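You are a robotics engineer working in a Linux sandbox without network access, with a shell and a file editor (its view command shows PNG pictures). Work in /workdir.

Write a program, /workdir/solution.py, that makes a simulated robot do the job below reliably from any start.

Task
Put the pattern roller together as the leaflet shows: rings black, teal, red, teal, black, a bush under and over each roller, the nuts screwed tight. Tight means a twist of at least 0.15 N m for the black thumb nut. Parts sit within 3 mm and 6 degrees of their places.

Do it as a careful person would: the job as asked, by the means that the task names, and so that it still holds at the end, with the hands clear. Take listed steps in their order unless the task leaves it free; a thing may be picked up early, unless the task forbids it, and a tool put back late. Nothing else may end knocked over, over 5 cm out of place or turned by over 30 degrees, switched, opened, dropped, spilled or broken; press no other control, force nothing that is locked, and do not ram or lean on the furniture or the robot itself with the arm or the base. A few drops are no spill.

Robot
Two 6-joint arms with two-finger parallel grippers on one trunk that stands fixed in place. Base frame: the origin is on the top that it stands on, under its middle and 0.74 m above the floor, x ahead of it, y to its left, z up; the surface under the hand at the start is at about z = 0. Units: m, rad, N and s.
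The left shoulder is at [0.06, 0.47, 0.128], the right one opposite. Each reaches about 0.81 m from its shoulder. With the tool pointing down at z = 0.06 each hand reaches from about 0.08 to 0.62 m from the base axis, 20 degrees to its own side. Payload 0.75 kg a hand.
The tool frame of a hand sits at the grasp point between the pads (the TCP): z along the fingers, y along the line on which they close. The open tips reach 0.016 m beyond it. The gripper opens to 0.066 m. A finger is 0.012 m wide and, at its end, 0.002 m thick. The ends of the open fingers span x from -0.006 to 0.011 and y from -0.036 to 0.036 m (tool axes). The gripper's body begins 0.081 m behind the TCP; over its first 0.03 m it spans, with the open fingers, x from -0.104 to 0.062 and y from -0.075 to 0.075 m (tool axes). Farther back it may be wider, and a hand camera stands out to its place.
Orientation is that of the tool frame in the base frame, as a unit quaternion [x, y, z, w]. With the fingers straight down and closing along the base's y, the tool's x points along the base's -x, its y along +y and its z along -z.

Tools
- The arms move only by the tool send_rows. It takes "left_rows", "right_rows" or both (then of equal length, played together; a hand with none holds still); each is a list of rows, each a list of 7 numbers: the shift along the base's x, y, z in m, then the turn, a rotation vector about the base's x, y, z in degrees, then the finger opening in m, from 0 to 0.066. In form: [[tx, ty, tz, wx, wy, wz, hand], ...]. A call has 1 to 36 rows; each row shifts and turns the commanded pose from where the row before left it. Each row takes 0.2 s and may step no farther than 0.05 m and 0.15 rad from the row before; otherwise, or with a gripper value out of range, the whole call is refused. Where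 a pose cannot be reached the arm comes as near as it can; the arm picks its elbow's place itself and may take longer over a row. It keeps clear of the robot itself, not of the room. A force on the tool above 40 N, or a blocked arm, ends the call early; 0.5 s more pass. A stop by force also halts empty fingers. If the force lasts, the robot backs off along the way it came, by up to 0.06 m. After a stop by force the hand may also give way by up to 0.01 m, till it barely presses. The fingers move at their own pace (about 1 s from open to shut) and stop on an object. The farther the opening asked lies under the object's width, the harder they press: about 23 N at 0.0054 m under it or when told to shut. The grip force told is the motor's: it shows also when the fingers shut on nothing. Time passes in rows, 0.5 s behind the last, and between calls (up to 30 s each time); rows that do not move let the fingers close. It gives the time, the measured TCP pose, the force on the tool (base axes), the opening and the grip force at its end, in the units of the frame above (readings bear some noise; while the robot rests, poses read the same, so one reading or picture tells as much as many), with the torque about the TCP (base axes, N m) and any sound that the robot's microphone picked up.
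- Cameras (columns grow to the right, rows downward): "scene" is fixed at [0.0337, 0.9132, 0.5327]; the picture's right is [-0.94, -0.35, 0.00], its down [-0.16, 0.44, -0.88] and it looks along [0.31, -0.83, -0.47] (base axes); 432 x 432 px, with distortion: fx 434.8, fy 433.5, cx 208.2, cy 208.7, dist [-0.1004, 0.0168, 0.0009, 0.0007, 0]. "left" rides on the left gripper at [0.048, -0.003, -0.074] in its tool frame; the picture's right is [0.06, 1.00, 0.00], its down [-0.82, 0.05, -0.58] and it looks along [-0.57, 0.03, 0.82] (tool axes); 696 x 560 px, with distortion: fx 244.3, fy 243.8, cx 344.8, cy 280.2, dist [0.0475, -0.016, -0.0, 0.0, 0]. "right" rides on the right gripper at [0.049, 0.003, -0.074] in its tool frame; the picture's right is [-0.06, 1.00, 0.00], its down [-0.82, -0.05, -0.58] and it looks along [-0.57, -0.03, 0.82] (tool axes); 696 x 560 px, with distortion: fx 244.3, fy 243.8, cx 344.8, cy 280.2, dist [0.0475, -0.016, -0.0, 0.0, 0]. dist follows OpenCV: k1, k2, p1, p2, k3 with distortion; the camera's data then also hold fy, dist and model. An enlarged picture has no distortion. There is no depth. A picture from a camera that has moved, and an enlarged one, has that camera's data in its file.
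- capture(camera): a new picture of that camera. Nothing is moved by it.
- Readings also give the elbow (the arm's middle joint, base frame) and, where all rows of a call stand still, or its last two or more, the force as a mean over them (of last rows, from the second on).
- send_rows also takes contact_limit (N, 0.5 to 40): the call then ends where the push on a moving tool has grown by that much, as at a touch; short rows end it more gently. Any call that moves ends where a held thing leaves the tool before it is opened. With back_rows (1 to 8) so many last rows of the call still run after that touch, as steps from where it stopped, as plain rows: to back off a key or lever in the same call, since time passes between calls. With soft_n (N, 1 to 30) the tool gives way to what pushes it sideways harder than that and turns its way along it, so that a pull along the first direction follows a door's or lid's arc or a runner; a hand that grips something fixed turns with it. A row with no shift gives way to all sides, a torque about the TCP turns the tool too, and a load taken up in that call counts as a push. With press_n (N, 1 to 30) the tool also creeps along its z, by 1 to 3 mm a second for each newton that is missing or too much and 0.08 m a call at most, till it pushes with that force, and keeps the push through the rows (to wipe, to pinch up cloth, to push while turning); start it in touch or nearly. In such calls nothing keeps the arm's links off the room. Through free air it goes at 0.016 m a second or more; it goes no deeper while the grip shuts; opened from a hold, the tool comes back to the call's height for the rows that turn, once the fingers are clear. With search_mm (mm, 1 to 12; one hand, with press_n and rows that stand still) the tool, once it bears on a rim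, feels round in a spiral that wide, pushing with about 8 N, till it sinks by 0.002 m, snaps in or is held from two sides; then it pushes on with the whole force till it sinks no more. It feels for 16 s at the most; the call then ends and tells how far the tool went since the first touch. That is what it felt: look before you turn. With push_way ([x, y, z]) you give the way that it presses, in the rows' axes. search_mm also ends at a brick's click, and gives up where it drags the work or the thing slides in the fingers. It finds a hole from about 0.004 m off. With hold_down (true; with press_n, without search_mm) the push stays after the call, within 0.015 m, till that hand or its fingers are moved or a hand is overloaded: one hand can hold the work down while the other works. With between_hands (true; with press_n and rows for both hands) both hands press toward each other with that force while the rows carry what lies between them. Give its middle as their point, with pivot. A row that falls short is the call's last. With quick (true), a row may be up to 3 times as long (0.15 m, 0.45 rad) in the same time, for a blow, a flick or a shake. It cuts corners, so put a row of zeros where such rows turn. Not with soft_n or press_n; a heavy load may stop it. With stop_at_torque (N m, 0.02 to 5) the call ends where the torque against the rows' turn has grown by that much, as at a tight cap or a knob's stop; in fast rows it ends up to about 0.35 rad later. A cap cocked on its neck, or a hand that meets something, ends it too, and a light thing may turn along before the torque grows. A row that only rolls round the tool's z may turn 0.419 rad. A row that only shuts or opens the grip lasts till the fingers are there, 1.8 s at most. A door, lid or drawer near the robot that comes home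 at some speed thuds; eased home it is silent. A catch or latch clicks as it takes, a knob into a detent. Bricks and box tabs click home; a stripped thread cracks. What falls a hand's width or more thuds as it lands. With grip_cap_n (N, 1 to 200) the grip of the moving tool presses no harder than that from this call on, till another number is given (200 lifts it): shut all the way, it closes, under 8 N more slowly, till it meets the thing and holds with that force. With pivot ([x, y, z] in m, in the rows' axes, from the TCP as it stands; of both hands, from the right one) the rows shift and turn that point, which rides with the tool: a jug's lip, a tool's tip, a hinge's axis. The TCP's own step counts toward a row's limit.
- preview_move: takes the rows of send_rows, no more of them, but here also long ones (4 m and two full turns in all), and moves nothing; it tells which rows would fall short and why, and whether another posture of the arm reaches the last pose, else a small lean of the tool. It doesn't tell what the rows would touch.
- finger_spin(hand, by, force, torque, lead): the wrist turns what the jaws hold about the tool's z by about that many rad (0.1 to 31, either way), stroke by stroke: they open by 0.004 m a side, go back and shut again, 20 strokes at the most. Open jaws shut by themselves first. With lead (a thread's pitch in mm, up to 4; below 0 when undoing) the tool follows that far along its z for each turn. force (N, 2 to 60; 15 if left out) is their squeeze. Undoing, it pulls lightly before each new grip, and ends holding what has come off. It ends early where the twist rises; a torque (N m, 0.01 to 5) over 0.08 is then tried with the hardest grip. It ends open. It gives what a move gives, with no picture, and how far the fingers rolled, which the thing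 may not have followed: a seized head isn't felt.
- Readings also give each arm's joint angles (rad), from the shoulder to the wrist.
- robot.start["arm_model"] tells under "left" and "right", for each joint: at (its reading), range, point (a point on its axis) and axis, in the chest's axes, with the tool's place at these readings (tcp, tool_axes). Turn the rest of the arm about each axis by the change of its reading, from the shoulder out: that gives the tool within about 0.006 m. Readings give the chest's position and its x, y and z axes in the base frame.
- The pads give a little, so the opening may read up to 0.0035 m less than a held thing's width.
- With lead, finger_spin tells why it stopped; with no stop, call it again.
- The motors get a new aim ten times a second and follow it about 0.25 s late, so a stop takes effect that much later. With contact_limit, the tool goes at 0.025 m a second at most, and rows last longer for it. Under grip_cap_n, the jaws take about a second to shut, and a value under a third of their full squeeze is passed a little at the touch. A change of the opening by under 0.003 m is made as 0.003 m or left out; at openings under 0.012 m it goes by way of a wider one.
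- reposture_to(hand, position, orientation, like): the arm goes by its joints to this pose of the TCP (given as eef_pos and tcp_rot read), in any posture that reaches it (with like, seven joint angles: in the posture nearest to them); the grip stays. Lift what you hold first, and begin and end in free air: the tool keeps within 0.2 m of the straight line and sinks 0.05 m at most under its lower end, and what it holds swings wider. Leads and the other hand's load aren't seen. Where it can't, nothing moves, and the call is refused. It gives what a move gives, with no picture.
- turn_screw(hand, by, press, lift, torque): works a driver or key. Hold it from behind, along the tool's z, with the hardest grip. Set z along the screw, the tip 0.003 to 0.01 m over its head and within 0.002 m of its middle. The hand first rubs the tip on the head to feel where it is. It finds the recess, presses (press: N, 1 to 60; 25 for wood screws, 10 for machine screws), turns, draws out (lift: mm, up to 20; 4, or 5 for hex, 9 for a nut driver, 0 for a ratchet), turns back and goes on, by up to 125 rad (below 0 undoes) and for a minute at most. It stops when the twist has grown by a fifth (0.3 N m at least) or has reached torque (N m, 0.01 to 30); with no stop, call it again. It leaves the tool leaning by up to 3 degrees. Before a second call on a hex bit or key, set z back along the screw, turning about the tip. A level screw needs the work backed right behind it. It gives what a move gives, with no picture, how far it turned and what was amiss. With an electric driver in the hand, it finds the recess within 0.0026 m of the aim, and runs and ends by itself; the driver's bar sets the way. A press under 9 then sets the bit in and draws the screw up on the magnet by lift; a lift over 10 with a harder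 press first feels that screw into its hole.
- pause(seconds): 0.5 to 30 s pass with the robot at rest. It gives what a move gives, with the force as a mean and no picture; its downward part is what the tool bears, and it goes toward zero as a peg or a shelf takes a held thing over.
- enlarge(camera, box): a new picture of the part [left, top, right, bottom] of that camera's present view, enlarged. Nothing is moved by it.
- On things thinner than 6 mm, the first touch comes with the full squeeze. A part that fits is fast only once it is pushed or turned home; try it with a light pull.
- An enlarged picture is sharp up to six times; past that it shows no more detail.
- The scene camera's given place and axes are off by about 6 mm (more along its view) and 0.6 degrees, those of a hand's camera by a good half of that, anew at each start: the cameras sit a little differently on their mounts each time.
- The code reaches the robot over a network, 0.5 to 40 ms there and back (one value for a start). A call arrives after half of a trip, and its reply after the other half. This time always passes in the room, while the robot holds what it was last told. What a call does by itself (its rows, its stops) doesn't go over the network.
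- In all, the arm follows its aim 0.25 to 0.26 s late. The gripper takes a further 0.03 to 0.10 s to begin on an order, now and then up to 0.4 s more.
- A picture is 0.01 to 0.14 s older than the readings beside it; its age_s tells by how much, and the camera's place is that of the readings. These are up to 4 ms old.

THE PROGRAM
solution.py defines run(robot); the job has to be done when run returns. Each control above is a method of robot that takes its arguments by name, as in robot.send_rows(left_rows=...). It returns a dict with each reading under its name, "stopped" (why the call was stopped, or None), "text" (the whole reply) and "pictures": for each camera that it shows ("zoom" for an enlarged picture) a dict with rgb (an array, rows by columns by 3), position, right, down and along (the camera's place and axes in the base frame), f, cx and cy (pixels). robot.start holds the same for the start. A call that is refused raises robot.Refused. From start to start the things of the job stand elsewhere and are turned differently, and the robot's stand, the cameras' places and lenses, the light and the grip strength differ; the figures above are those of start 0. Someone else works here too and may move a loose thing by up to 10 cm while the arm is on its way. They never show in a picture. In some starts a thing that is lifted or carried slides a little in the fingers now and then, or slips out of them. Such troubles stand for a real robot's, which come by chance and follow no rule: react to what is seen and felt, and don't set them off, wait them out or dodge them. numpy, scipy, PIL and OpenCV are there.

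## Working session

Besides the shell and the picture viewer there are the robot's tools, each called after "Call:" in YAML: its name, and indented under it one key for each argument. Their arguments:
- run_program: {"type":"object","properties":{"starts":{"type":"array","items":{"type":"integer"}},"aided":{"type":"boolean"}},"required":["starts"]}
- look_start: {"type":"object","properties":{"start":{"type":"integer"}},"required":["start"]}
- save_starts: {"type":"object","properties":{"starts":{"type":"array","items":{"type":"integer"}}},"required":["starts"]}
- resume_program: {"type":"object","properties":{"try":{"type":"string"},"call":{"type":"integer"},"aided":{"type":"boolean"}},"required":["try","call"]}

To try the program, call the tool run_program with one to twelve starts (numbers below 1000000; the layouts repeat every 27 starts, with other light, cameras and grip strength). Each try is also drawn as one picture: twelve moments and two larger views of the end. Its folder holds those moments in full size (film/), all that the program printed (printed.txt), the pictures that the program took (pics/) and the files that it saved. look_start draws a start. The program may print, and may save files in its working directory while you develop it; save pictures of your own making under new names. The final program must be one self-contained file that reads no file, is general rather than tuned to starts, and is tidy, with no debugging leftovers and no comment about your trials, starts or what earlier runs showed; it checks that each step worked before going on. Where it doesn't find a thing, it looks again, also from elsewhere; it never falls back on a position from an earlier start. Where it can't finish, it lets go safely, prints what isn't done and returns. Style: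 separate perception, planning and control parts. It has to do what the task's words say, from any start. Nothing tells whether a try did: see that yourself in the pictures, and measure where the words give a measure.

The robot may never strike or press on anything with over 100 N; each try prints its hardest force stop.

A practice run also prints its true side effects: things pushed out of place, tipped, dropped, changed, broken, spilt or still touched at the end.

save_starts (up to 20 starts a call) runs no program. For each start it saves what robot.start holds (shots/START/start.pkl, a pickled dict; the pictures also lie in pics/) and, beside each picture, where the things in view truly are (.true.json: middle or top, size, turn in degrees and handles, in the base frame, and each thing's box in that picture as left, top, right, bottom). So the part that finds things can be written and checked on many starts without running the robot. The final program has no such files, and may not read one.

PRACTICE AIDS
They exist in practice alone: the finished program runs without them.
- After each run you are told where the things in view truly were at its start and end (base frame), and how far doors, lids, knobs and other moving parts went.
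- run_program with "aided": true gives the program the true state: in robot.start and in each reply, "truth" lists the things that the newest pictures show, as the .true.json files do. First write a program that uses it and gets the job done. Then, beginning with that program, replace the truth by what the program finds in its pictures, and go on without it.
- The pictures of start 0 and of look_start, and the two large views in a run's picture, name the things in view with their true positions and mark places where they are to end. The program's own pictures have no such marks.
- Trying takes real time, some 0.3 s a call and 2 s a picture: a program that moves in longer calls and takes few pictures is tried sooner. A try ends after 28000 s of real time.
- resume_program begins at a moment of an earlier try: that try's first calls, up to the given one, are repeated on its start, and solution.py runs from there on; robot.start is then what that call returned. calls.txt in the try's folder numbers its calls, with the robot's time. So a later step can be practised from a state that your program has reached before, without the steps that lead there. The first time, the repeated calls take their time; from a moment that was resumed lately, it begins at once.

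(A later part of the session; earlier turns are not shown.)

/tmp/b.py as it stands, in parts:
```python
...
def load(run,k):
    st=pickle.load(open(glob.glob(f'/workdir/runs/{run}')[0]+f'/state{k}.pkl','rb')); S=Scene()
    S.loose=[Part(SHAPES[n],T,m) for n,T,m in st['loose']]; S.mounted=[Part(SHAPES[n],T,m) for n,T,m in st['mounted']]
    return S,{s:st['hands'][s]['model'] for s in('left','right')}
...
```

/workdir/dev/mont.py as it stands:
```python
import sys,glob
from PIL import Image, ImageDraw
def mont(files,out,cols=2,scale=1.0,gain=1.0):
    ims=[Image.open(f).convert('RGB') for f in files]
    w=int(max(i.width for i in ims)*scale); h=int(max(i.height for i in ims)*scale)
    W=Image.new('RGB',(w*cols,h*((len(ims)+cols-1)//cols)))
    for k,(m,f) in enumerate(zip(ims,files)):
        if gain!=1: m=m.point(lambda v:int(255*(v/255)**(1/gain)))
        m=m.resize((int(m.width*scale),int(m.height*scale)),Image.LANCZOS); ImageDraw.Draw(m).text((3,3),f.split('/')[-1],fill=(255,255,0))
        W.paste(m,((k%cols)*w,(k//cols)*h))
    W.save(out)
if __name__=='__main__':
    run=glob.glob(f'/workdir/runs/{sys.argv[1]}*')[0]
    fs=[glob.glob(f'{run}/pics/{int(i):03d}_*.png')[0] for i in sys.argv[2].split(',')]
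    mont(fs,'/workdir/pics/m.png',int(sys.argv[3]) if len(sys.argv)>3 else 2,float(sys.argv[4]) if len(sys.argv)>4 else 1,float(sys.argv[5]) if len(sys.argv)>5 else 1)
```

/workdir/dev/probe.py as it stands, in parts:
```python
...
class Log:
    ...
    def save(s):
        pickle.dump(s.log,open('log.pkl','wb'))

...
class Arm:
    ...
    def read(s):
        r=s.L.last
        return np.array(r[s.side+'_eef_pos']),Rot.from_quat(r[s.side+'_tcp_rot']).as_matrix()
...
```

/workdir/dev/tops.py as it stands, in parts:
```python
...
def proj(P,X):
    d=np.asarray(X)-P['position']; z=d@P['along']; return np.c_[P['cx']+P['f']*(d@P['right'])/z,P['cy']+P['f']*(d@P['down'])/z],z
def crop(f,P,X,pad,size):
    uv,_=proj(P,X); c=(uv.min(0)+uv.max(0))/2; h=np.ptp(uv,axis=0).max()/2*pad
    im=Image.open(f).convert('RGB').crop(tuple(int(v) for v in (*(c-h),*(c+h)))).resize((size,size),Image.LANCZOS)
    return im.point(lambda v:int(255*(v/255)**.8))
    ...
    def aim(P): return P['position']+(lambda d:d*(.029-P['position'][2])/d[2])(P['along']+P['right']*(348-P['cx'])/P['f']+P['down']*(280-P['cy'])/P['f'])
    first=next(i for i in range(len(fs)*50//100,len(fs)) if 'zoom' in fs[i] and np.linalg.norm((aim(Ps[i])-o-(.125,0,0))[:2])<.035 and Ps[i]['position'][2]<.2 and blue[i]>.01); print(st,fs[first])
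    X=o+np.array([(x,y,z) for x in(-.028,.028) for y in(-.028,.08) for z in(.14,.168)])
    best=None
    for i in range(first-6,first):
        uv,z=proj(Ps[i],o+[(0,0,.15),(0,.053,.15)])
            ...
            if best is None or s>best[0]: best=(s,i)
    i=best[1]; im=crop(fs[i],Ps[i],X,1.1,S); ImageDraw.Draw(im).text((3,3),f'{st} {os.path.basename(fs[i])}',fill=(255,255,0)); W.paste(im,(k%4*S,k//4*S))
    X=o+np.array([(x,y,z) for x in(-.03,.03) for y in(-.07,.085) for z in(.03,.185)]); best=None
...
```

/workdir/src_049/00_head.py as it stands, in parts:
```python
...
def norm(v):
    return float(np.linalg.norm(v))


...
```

```bash
cd /workdir; sed -i 's/range(len(fs)\*50\/\/100,len(fs))/range(len(fs)*45\/\/100,len(fs))/; s/range(first-6,first)/range(first-7,first)/' dev/tops.py; python - <<'E'
s=open('/workdir/dev/tops.py').read()
s=s.replace("    i=best[1]; im=crop(fs[i],Ps[i],X,1.1,S); ImageDraw.Draw(im).text((3,3),f'{st} {os.path.basename(fs[i])}',fill=(255,255,0)); W.paste(im,(k%4*S,k//4*S))",
"    if best is None: print('none',st,[os.path.basename(f) for f in fs[first-22:first+3]]); continue\n    i=best[1]; im=crop(fs[i],Ps[i],X,1.1,S); ImageDraw.Draw(im).text((3,3),f'{st} {os.path.basename(fs[i])}',fill=(255,255,0)); W.paste(im,(k%4*S,k//4*S))")
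open('/workdir/dev/tops.py','w').write(s)
E
python dev/tops.py 049 && echo ok
```

```text
352 /workdir/runs/049_start352/pics/438_zoom.png
355 /workdir/runs/049_start355/pics/401_zoom.png
359 /workdir/runs/049_start359/pics/459_zoom.png
360 /workdir/runs/049_start360/pics/425_zoom.png
364 /workdir/runs/049_start364/pics/420_zoom.png
368 /workdir/runs/049_start368/pics/399_zoom.png
373 /workdir/runs/049_start373/pics/429_zoom.png
375 /workdir/runs/049_start375/pics/417_zoom.png
376 /workdir/runs/049_start376/pics/396_zoom.png
381 /workdir/runs/049_start381/pics/444_zoom.png
384 /workdir/runs/049_start384/pics/467_zoom.png
none 384 ['370_zoom.png', '376_zoom.png', '378_left.png', '379_zoom.png', '393_zoom.png', '396_left.png', '397_zoom.png', '400_zoom.png', '405_zoom.png', '407_left.png', '408_zoom.png', '418_zoom.png', '422_right.png', '423_zoom.png', '426_zoom.png', '431_zoom.png', '434_right.png', '435_zoom.png', '452_zoom.png', '455_right.png', '456_zoom.png', '460_zoom.png', '467_zoom.png', '469_right.png', '470_zoom.png']
398 /workdir/runs/049_start398/pics/445_zoom.png
ok
```

View /workdir/pics/tops.png

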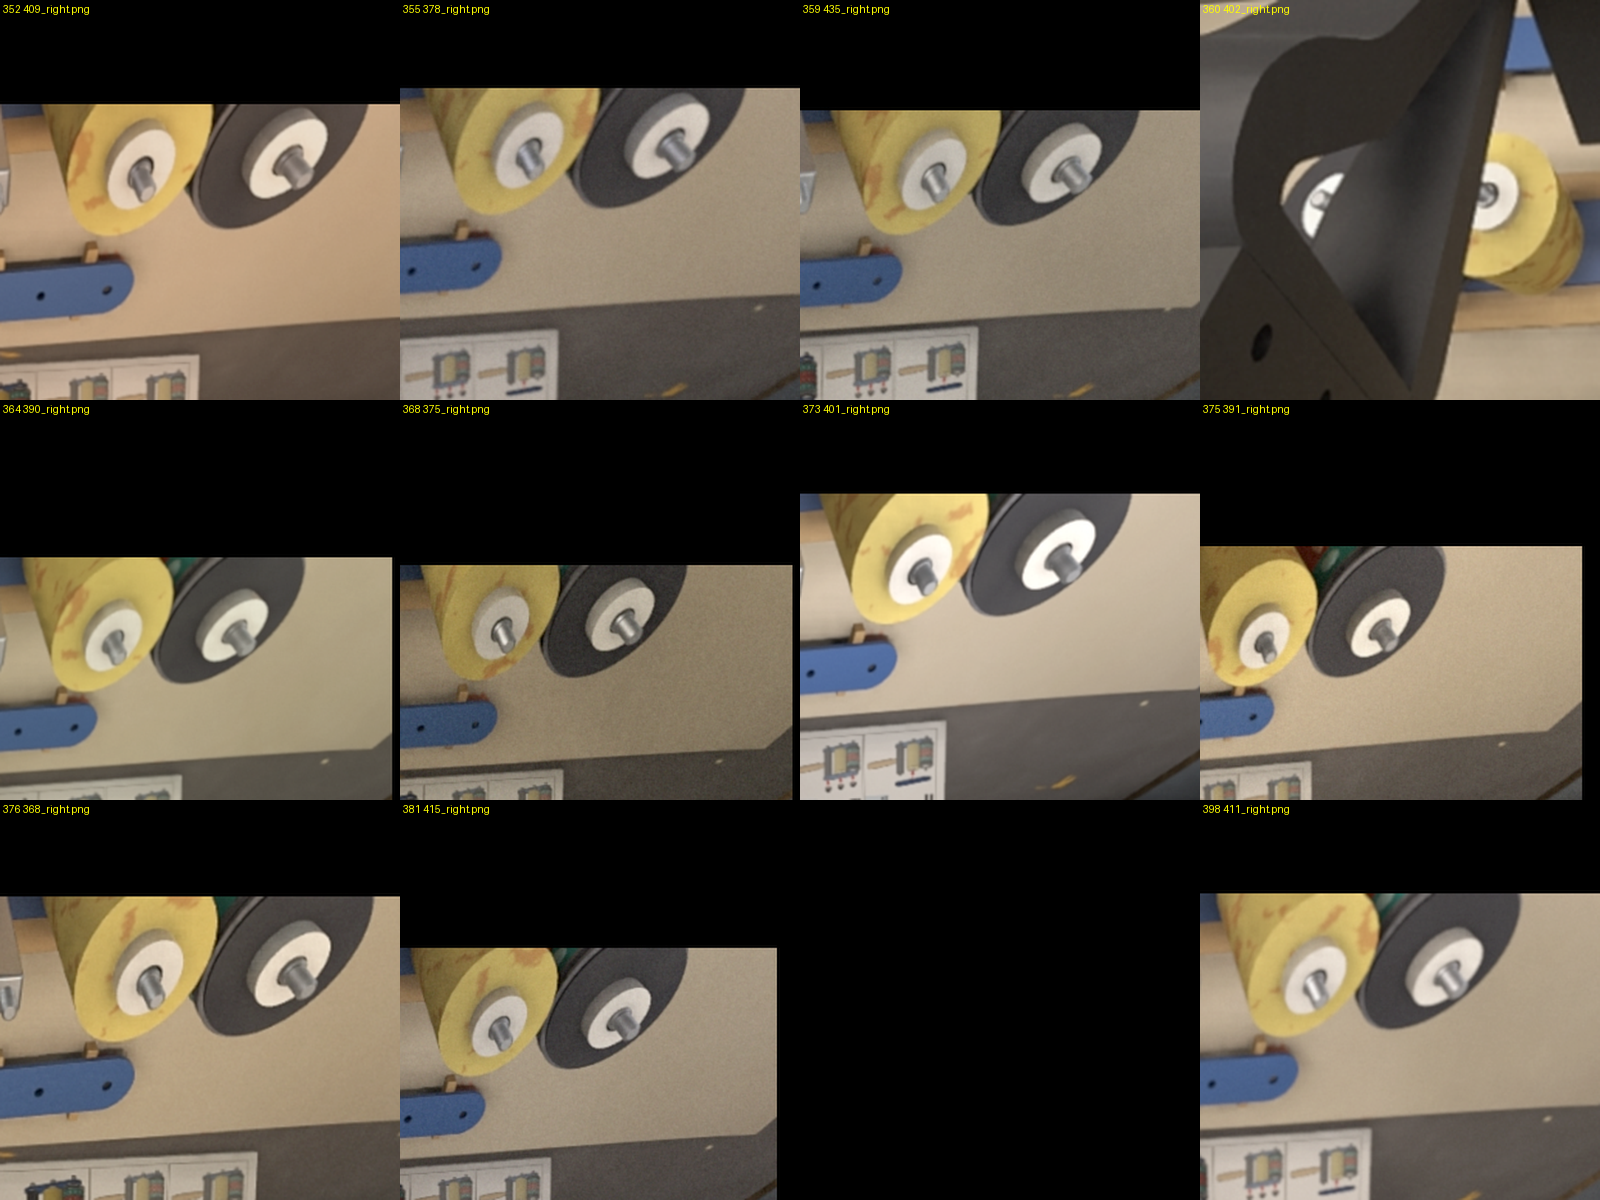

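View /workdir/pics/sides.png

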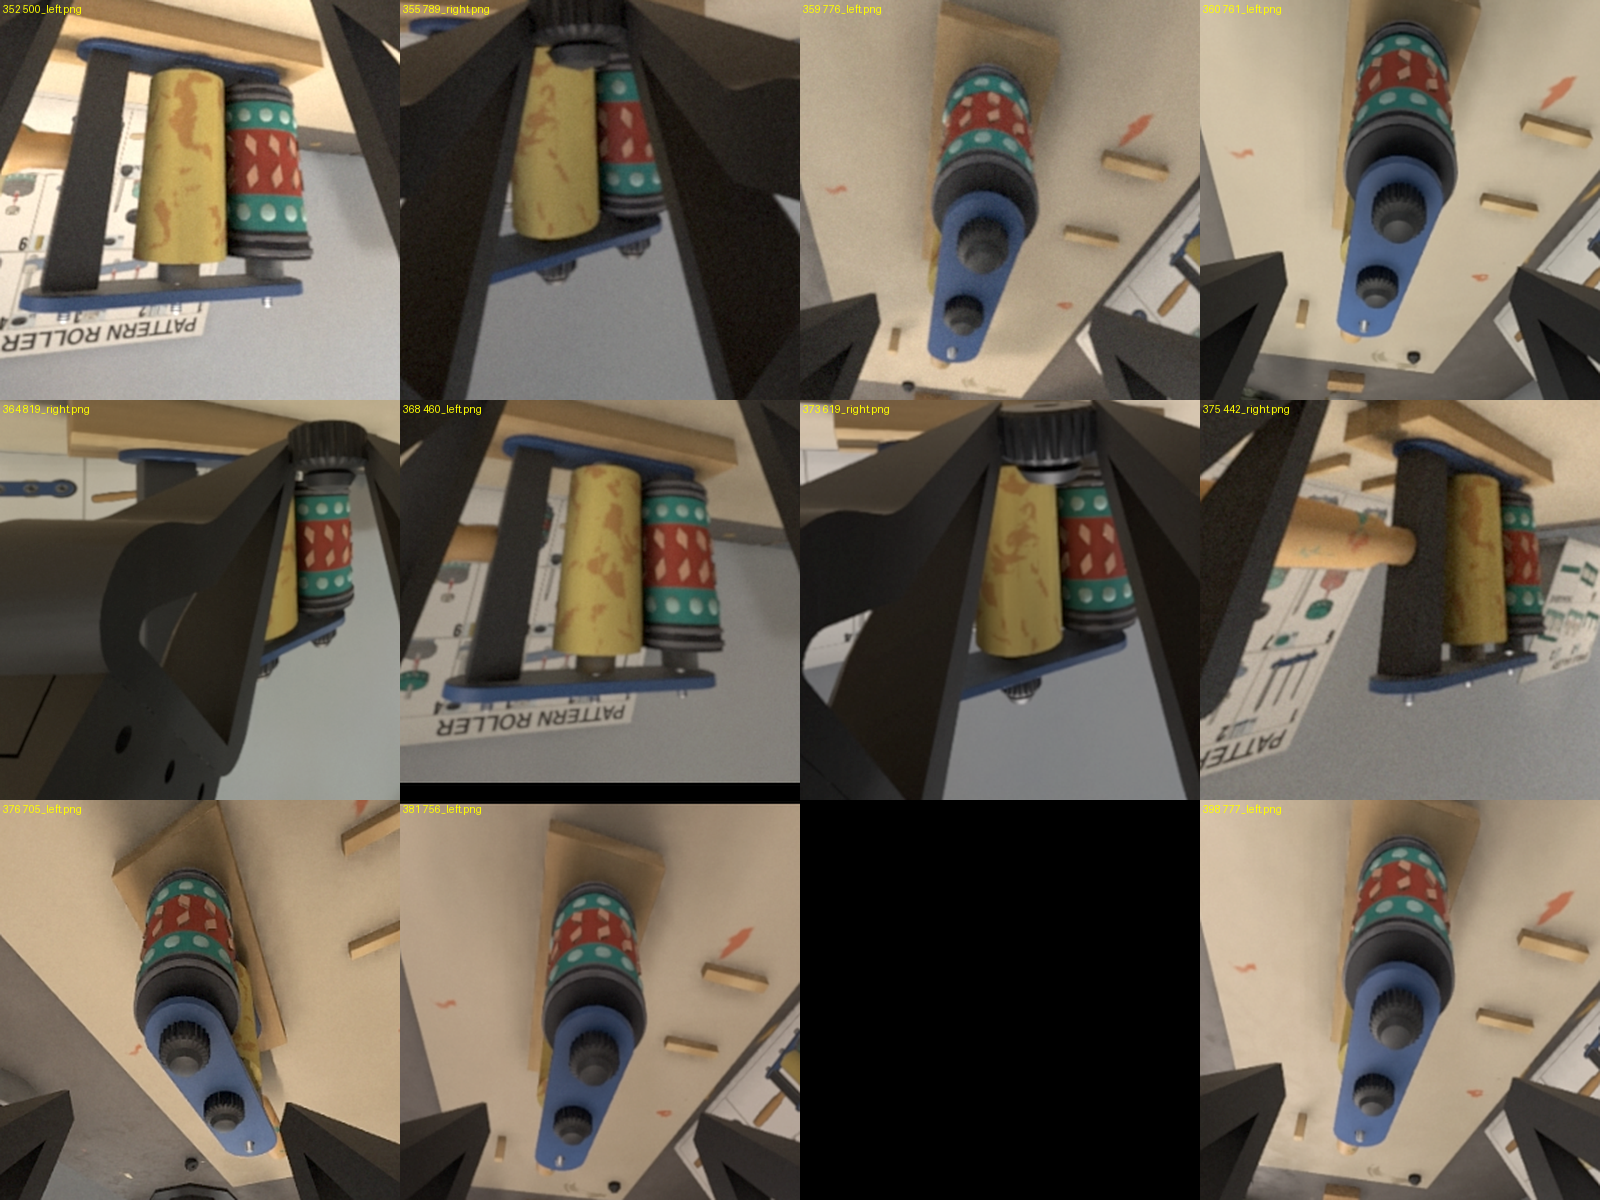

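```bash
cd /workdir; python dev/mont.py 049_start384 393,418,434,435,469,470 3 0.7 1.2; cp pics/m.png pics/m384.png
cat > dev/lows.py <<'E'
"lows.py RUN : per start, the wide picture taken over the end rod with the first ring in hand (both lower bushes should be on)"
import sys,glob,os,json,numpy as np
from PIL import Image, ImageDraw
exec(open('/workdir/dev/tops.py').read().split('runs=')[0])
runs=sorted(glob.glob(f'/workdir/runs/{sys.argv[1]}_*')); S=260; W=Image.new('RGB',(6*S,4*S))
for k,run in enumerate(runs):
    st=int(run.split('start')[1]); o=np.array([.344,.026,0]) if st%27==8 else np.array([.33,.04,0])
    fs=sorted(glob.glob(run+'/pics/*.png'),key=lambda f:int(os.path.basename(f).split('_')[0]))[3:]
    Ps=[{a:np.array(b) for a,b in json.load(open(f[:-4]+'.json')).items() if a in('position','right','down','along','f','cx','cy')} for f in fs]
    for j,y in enumerate((.053,0)):
        c=o+(0,y,.0455); hit=[i for i in range(len(fs)) if 'zoom' in fs[i] and Ps[i]['position'][2]>.19 and np.linalg.norm(proj(Ps[i],[c])[0][0]-(348,280))<70 and Ps[i]['f']>700 and proj(Ps[i],[c])[1][0]>0]
        print(st,y,[os.path.basename(fs[i]) for i in hit[:4]])
        if hit:
            i=hit[0]; im=crop(fs[i],Ps[i],c+np.array([(a,b,0) for a in(-.025,.025) for b in(-.025,.025)]),1,S)
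            ImageDraw.Draw(im).text((3,3),f'{st} {os.path.basename(fs[i])}',fill=(255,255,0)); n=2*k+j; W.paste(im,(n%6*S,n//6*S))
W.save('/workdir/pics/lows.png')
E
python dev/lows.py 049; for s in 352 360 384; do echo == $s; grep -n -i "stop\|left the" runs/049_start$s/calls.txt | head; ls runs/049_start$s/pics/*.png | xargs -n1 basename | sort -n | tail -62 | tr '\n' ' '; echo; done
```

```text
352 0.053 ['228_zoom.png', '293_zoom.png', '334_zoom.png']
352 0 []
355 0.053 ['275_zoom.png']
355 0 []
359 0.053 ['210_zoom.png', '363_zoom.png']
359 0 []
360 0.053 ['163_zoom.png', '196_zoom.png', '225_zoom.png']
360 0 ['346_zoom.png']
364 0.053 ['159_zoom.png', '197_zoom.png', '226_zoom.png', '254_zoom.png']
364 0 ['331_zoom.png']
368 0.053 ['158_zoom.png', '188_zoom.png']
368 0 ['093_zoom.png', '332_zoom.png']
373 0.053 ['118_zoom.png', '178_zoom.png', '210_zoom.png']
373 0 []
375 0.053 ['204_zoom.png', '235_zoom.png']
375 0 ['348_zoom.png']
376 0.053 ['148_zoom.png']
376 0 ['264_zoom.png']
381 0.053 ['203_zoom.png']
381 0 []
384 0.053 []
384 0 ['299_zoom.png', '393_zoom.png']
398 0.053 ['166_zoom.png', '235_zoom.png', '294_zoom.png']
398 0 ['394_zoom.png']
== 352
407_zoom.png 409_right.png 410_zoom.png 430_zoom.png 434_right.png 435_zoom.png 438_zoom.png 450_zoom.png 452_right.png 453_zoom.png 467_zoom.png 470_right.png 471_zoom.png 473_right.png 474_zoom.png 477_zoom.png 485_right.png 487_right.png 488_right.png 497_left.png 498_zoom.png 500_left.png 501_zoom.png 505_zoom.png 511_left.png 513_left.png 514_zoom.png 524_zoom.png 625_zoom.png 629_right.png 630_zoom.png 632_right.png 633_zoom.png 636_zoom.png 641_right.png 643_right.png 644_right.png 654_left.png 655_zoom.png 657_left.png 658_zoom.png 661_zoom.png 670_left.png 672_left.png 673_zoom.png 684_zoom.png 775_zoom.png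 778_left.png 779_zoom.png 783_right.png 784_zoom.png 786_right.png 787_zoom.png 790_zoom.png 795_right.png 797_right.png 798_zoom.png 806_zoom.png 908_zoom.png 912_left.png 940_left.png 977_left.png 
== 360
388_right.png 389_zoom.png 392_zoom.png 398_zoom.png 402_right.png 403_zoom.png 420_zoom.png 424_right.png 425_zoom.png 428_zoom.png 434_zoom.png 441_left.png 443_left.png 445_left.png 446_zoom.png 450_zoom.png 462_zoom.png 464_left.png 465_zoom.png 479_zoom.png 482_left.png 483_zoom.png 485_left.png 486_zoom.png 489_zoom.png 494_left.png 497_left.png 498_zoom.png 508_zoom.png 602_zoom.png 607_right.png 608_zoom.png 610_right.png 611_zoom.png 614_zoom.png 619_zoom.png 621_right.png 622_zoom.png 631_left.png 632_zoom.png 635_left.png 636_zoom.png 639_zoom.png 649_left.png 652_left.png 653_zoom.png 662_zoom.png 757_zoom.png 761_left.png 762_zoom.png 766_right.png 767_zoom.png 769_right.png 770_zoom.png 773_zoom.png 779_zoom.png 782_right.png 783_zoom.png 791_zoom.png 885_zoom.png 889_left.png 901_left.png 
== 384
467_zoom.png 469_right.png 470_zoom.png 478_zoom.png 481_right.png 482_zoom.png 484_right.png 485_zoom.png 489_zoom.png 494_right.png 496_right.png 497_right.png 506_left.png 507_zoom.png 509_left.png 510_zoom.png 514_zoom.png 520_zoom.png 522_left.png 523_zoom.png 532_zoom.png 618_zoom.png 623_right.png 624_zoom.png 626_right.png 627_zoom.png 630_zoom.png 635_right.png 637_right.png 638_right.png 647_left.png 648_zoom.png 651_left.png 652_zoom.png 655_zoom.png 662_left.png 664_left.png 665_zoom.png 672_zoom.png 759_zoom.png 763_right.png 764_zoom.png 766_right.png 767_zoom.png 770_zoom.png 775_right.png 779_right.png 780_right.png 788_right.png 789_zoom.png 791_right.png 792_zoom.png 795_zoom.png 801_right.png 803_right.png 804_zoom.png 810_zoom.png 818_right.png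 819_zoom.png 966_zoom.png 969_left.png 981_left.png 
```

```bash
cd /workdir; cat > dev/lows.py <<'E'
"lows.py RUN : per start, the close-ups taken after each lower bush was let go"
import sys,glob,os,json,numpy as np
from PIL import Image, ImageDraw
exec(open('/workdir/dev/tops.py').read().split('runs=')[0])
runs=sorted(glob.glob(f'/workdir/runs/{sys.argv[1]}_*')); S=260; W=Image.new('RGB',(6*S,4*S))
for k,run in enumerate(runs):
    st=int(run.split('start')[1]); o=np.array([.344,.026,0]) if st%27==8 else np.array([.33,.04,0])
    fs=sorted(glob.glob(run+'/pics/*.png'),key=lambda f:int(os.path.basename(f).split('_')[0]))[3:]
    N=[int(os.path.basename(f).split('_')[0]) for f in fs]
    Ps=[{a:np.array(b) for a,b in json.load(open(f[:-4]+'.json')).items() if a in('position','right','down','along','f','cx','cy')} for f in fs]
    hit=[i for i in range(2,len(fs)) if 'zoom' in fs[i] and 'zoom' in fs[i-1] and 'zoom' not in fs[i-2] and N[i]-N[i-1]>7 and Ps[i]['position'][2]>.19
         and np.linalg.norm((Ps[i]['position']-o-(0,.03,0))[:2])<.13]
    print(st,[N[i] for i in hit[:12]])
    for j,i in enumerate(hit[:2]):
        im=Image.open(fs[i]).convert('RGB').crop((68,0,628,560)).resize((S,S),Image.LANCZOS)
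        ImageDraw.Draw(im).text((3,3),f'{st} {os.path.basename(fs[i])}',fill=(255,0,0)); n=2*k+j; W.paste(im,(n%6*S,n//6*S))
W.save('/workdir/pics/lows.png')
E
python dev/lows.py 049
```

```text
352 [89, 128, 161, 197, 228, 261, 293, 334, 362, 390, 430, 467]
355 [92, 130, 159, 186, 217, 246, 275, 313, 339, 363, 394, 427]
359 [149, 181, 210, 243, 271, 297, 322, 363, 389, 416, 452, 480]
360 [87, 125, 163, 196, 225, 259, 294, 328, 355, 385, 420, 479]
364 [92, 130, 159, 197, 226, 254, 284, 315, 341, 373, 407, 432]
368 [93, 126, 158, 188, 218, 245, 269, 304, 332, 360, 392, 420]
373 [118, 149, 178, 210, 239, 266, 294, 330, 359, 385, 422, 451]
375 [110, 146, 175, 204, 235, 260, 289, 320, 348, 408, 435, 634]
376 [86, 118, 148, 179, 210, 239, 264, 295, 323, 351, 388, 464]
381 [141, 171, 203, 231, 261, 287, 316, 347, 373, 399, 430, 459]
384 [122, 167, 205, 242, 272, 299, 330, 361, 393, 418, 452, 478]
398 [88, 124, 166, 207, 235, 267, 294, 333, 360, 394, 430, 464]
```

View /workdir/pics/m384.png

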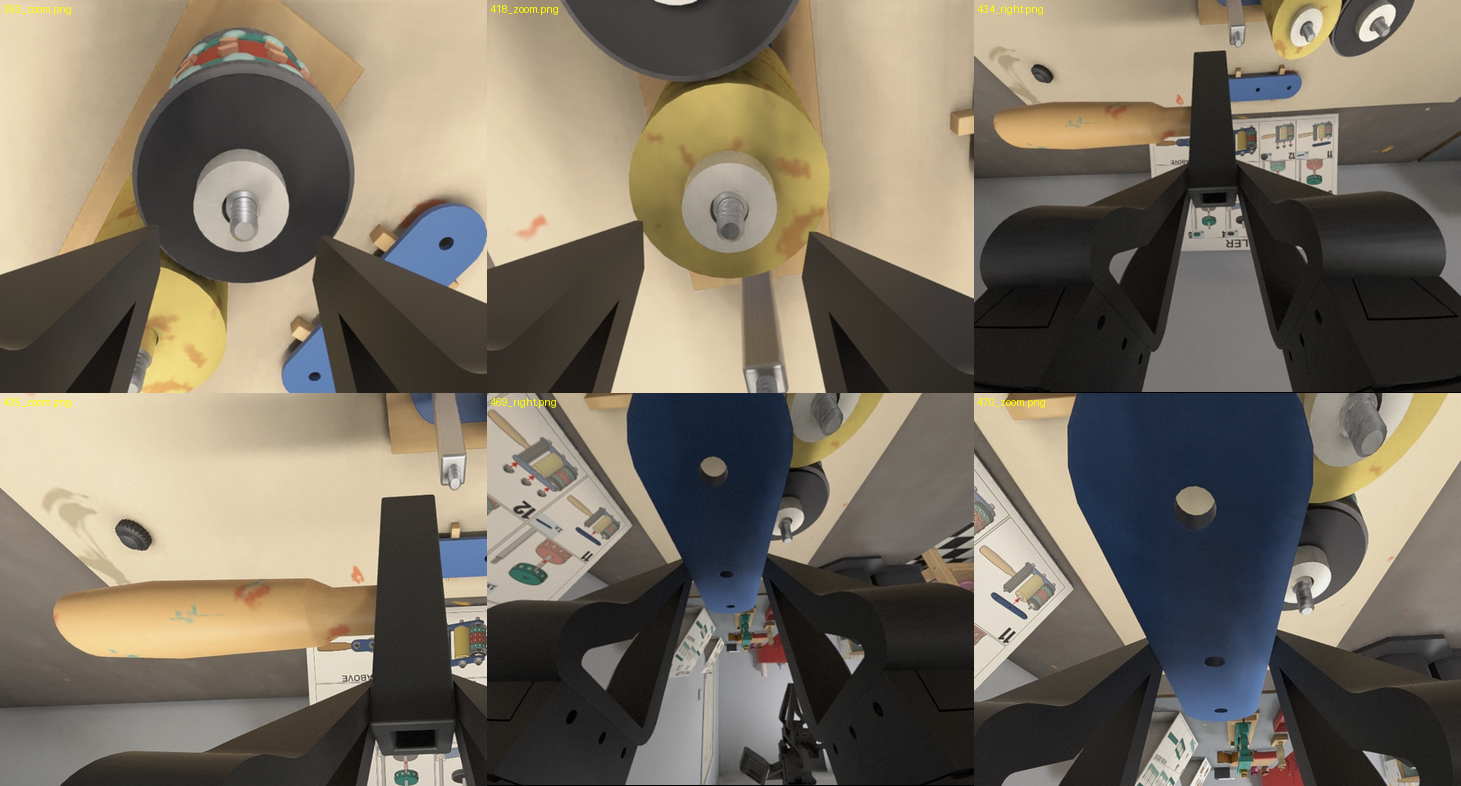

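```bash
cd /workdir; python - <<'E'
import sys,glob; sys.path.insert(0,'dev')
from mont import mont
f=lambda s,n: glob.glob(f'runs/049_start{s}/pics/{n:03d}_*.png')[0]
mont([f(360,n) for n in (434,441,446,479)]+[f(352,n) for n in (908,912,940,977)]+[f(384,n) for n in (779,780,789,819)],'pics/m2.png',4,.55,1.2)
E
sed -n '862,933p' runs/049_start352/calls.txt | awk '{printf "%s:%s:%s  ",$1,$2,$4}'; echo; echo; sed -n '850,936p' runs/049_start384/calls.txt | awk '{printf "%s:%s:%s  ",$1,$2,$4}' | cut -c1-900
```

```text
862:1285.7:send_rows  863:1286.6:send_rows  864:1287.5:send_rows  865:1288.2:send_rows  866:1288.9:send_rows  867:1289.6:send_rows  868:1290.3:send_rows  869:1291.1:send_rows  870:1291.8:send_rows  871:1292.5:send_rows  872:1293.2:send_rows  873:1293.9:send_rows  874:1294.6:send_rows  875:1295.3:send_rows  876:1296.0:send_rows  877:1296.8:send_rows  878:1297.6:send_rows  879:1298.6:send_rows  880:1299.9:send_rows  881:1301.0:send_rows  882:1304.8:send_rows  883:1305.5:reposture_to  884:1305.5:capture  885:1306.3:send_rows  886:1307.8:send_rows  887:1309.3:send_rows  888:1310.8:send_rows  889:1312.3:send_rows  890:1313.4:send_rows  891:1314.3:send_rows  892:1315.2:send_rows  893:1316.0:send_rows  894:1316.7:send_rows  895:1317.4:send_rows  896:1318.1:send_rows  897:1318.8:send_rows  898:1319.6:send_rows  899:1320.5:send_rows  900:1321.2:send_rows  901:1322.0:send_rows  902:1322.7:send_rows  903:1323.4:send_rows  904:1324.1:send_rows  905:1324.8:send_rows  906:1325.5:send_rows  907:1326.2:send_rows  908:1326.9:send_rows  909:1327.6:send_rows  910:1328.5:send_rows  911:1329.3:send_rows  912:1330.0:send_rows  913:1330.7:send_rows  914:1331.4:send_rows  915:1332.1:send_rows  916:1333.5:send_rows  917:1334.8:send_rows  918:1335.9:send_rows  919:1340.9:send_rows  920:1341.6:reposture_to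  921:1341.6:capture  922:1342.4:send_rows  923:1343.9:send_rows  924:1345.4:send_rows  925:1346.5:send_rows  926:1347.6:send_rows  927:1348.3:send_rows  928:1349.0:send_rows  929:1349.8:send_rows  930:1350.5:send_rows  931:1351.4:send_rows  932:1352.5:send_rows  933:1357.0:send_rows  

850:1256.0:send_rows  851:1257.0:send_rows  852:1258.0:send_rows  853:1258.7:send_rows  854:1259.4:send_rows  855:1260.7:send_rows  856:1261.8:send_rows  857:1265.2:send_rows  858:1266.7:send_rows  859:1268.2:send_rows  860:1269.4:send_rows  861:1270.3:send_rows  862:1271.0:send_rows  863:1271.7:send_rows  864:1272.4:send_rows  865:1273.2:send_rows  866:1273.9:send_rows  867:1274.8:send_rows  868:1275.7:send_rows  869:1276.4:send_rows  870:1277.3:send_rows  871:1278.2:send_rows  872:1278.9:send_rows  873:1279.8:send_rows  874:1280.7:send_rows  875:1281.5:send_rows  876:1282.2:send_rows  877:1283.1:send_rows  878:1284.2:send_rows  879:1287.5:send_rows  880:1289.0:send_rows  881:1290.6:send_rows  882:1291.7:send_rows  883:1292.6:send_rows  884:1293.3:send_rows  885:1294.0:send_rows  886:1294.7:send_rows  887:1295.4:send_rows  888:1296.2:send_rows  889:1297.1:send_rows  890:1297.8:send_rows
```

View /workdir/pics/lows.png

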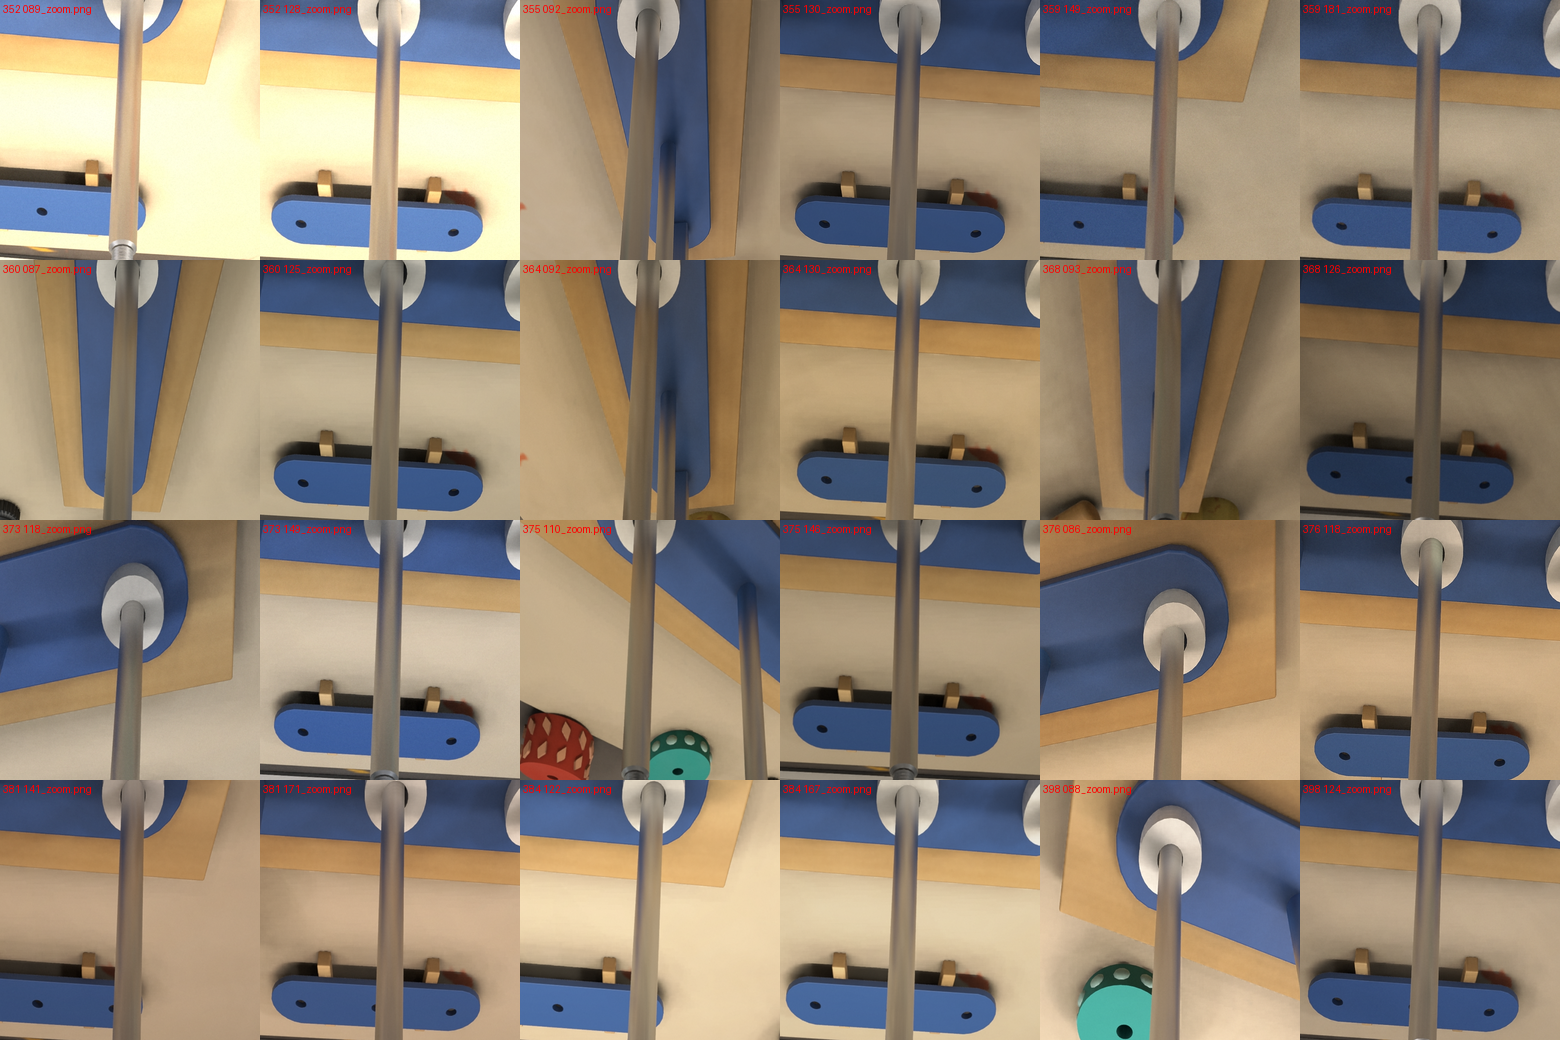

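View /workdir/pics/m2.png

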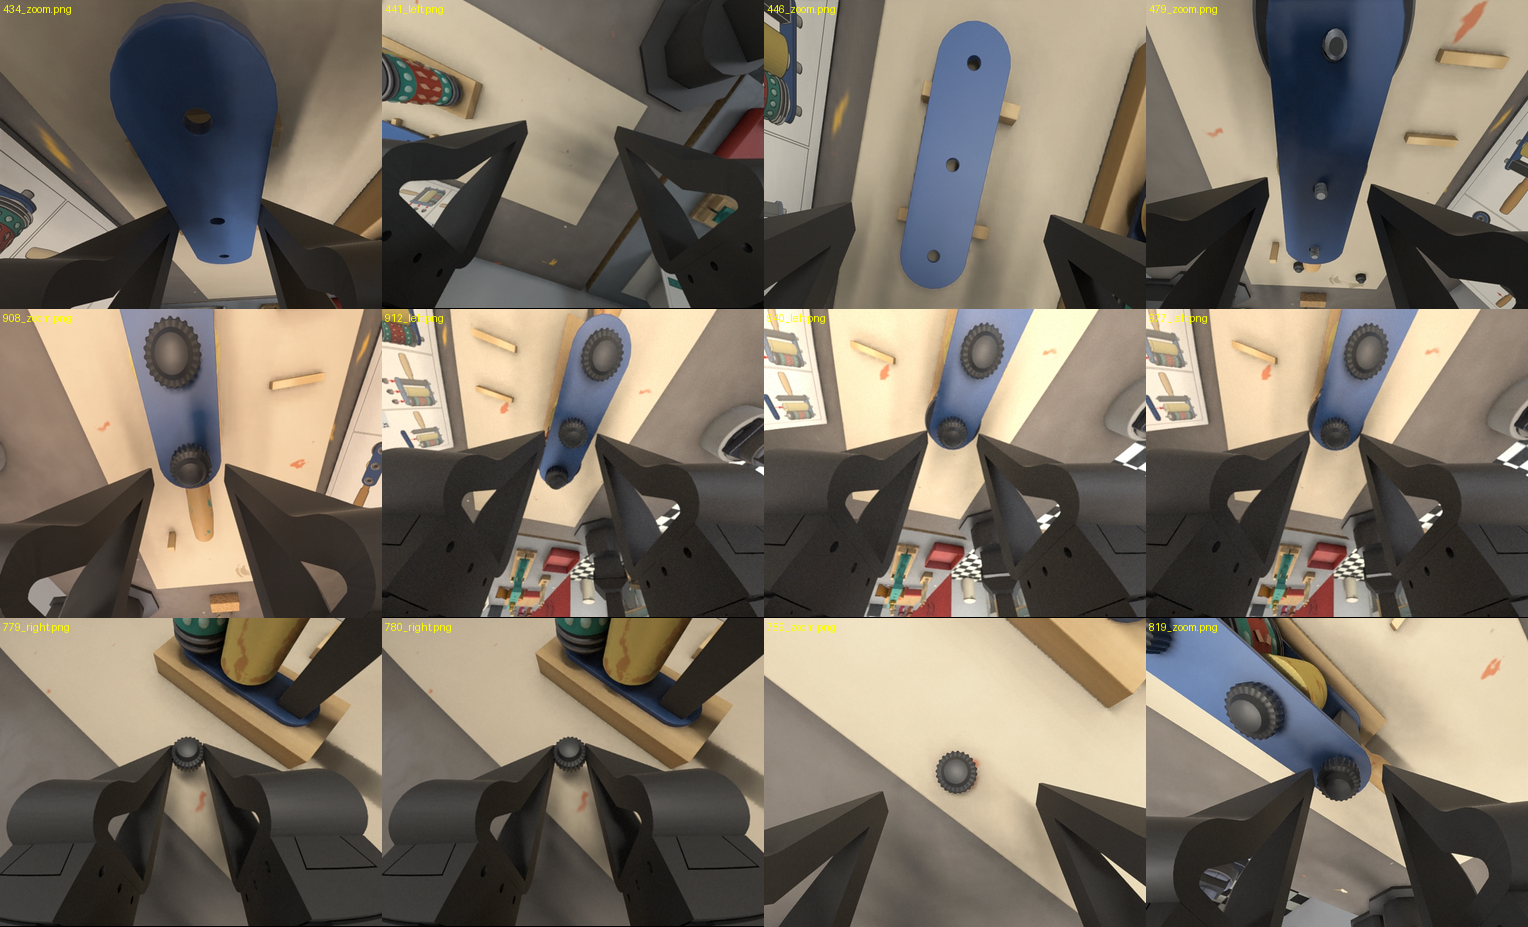

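```bash
cd /workdir; cmp solution.py runs/049_start352/solution.py && echo "solution.py is the program that was run"; cat runs/049_start*/printed.txt | sort | uniq -c | sort -rn | cut -c1-170; grep -l "isn't where it was" runs/049_start*/printed.txt | wc -l
```

```text
solution.py is the program that was run
     12 The pattern roller is assembled.
      2 thumb nut, end rod: the thumb nut isn't where it was
      2 teal ring, end rod: the teal ring isn't where it was
      1 white bush, middle rod: the white bush isn't where it was
      1 white bush, end rod: the white bush isn't where it was
      1 thumb nut, square post: the thumb nut isn't where it was
      1 thumb nut, square post: the right hand can't reach there
      1 thumb nut, middle rod: the thumb nut isn't where it was
      1 side plate, middle rod: the right arm was held up: stopped in row 5 (right hand): the held thing left the tool; the commanded pose is now the measured one
      1 going over the nuts: the left wrist was held up: stopped in row 1 (left hand): the held thing left the tool; the commanded pose is now the measured one
      1 black ring, end rod: the black ring isn't where it was
8
```

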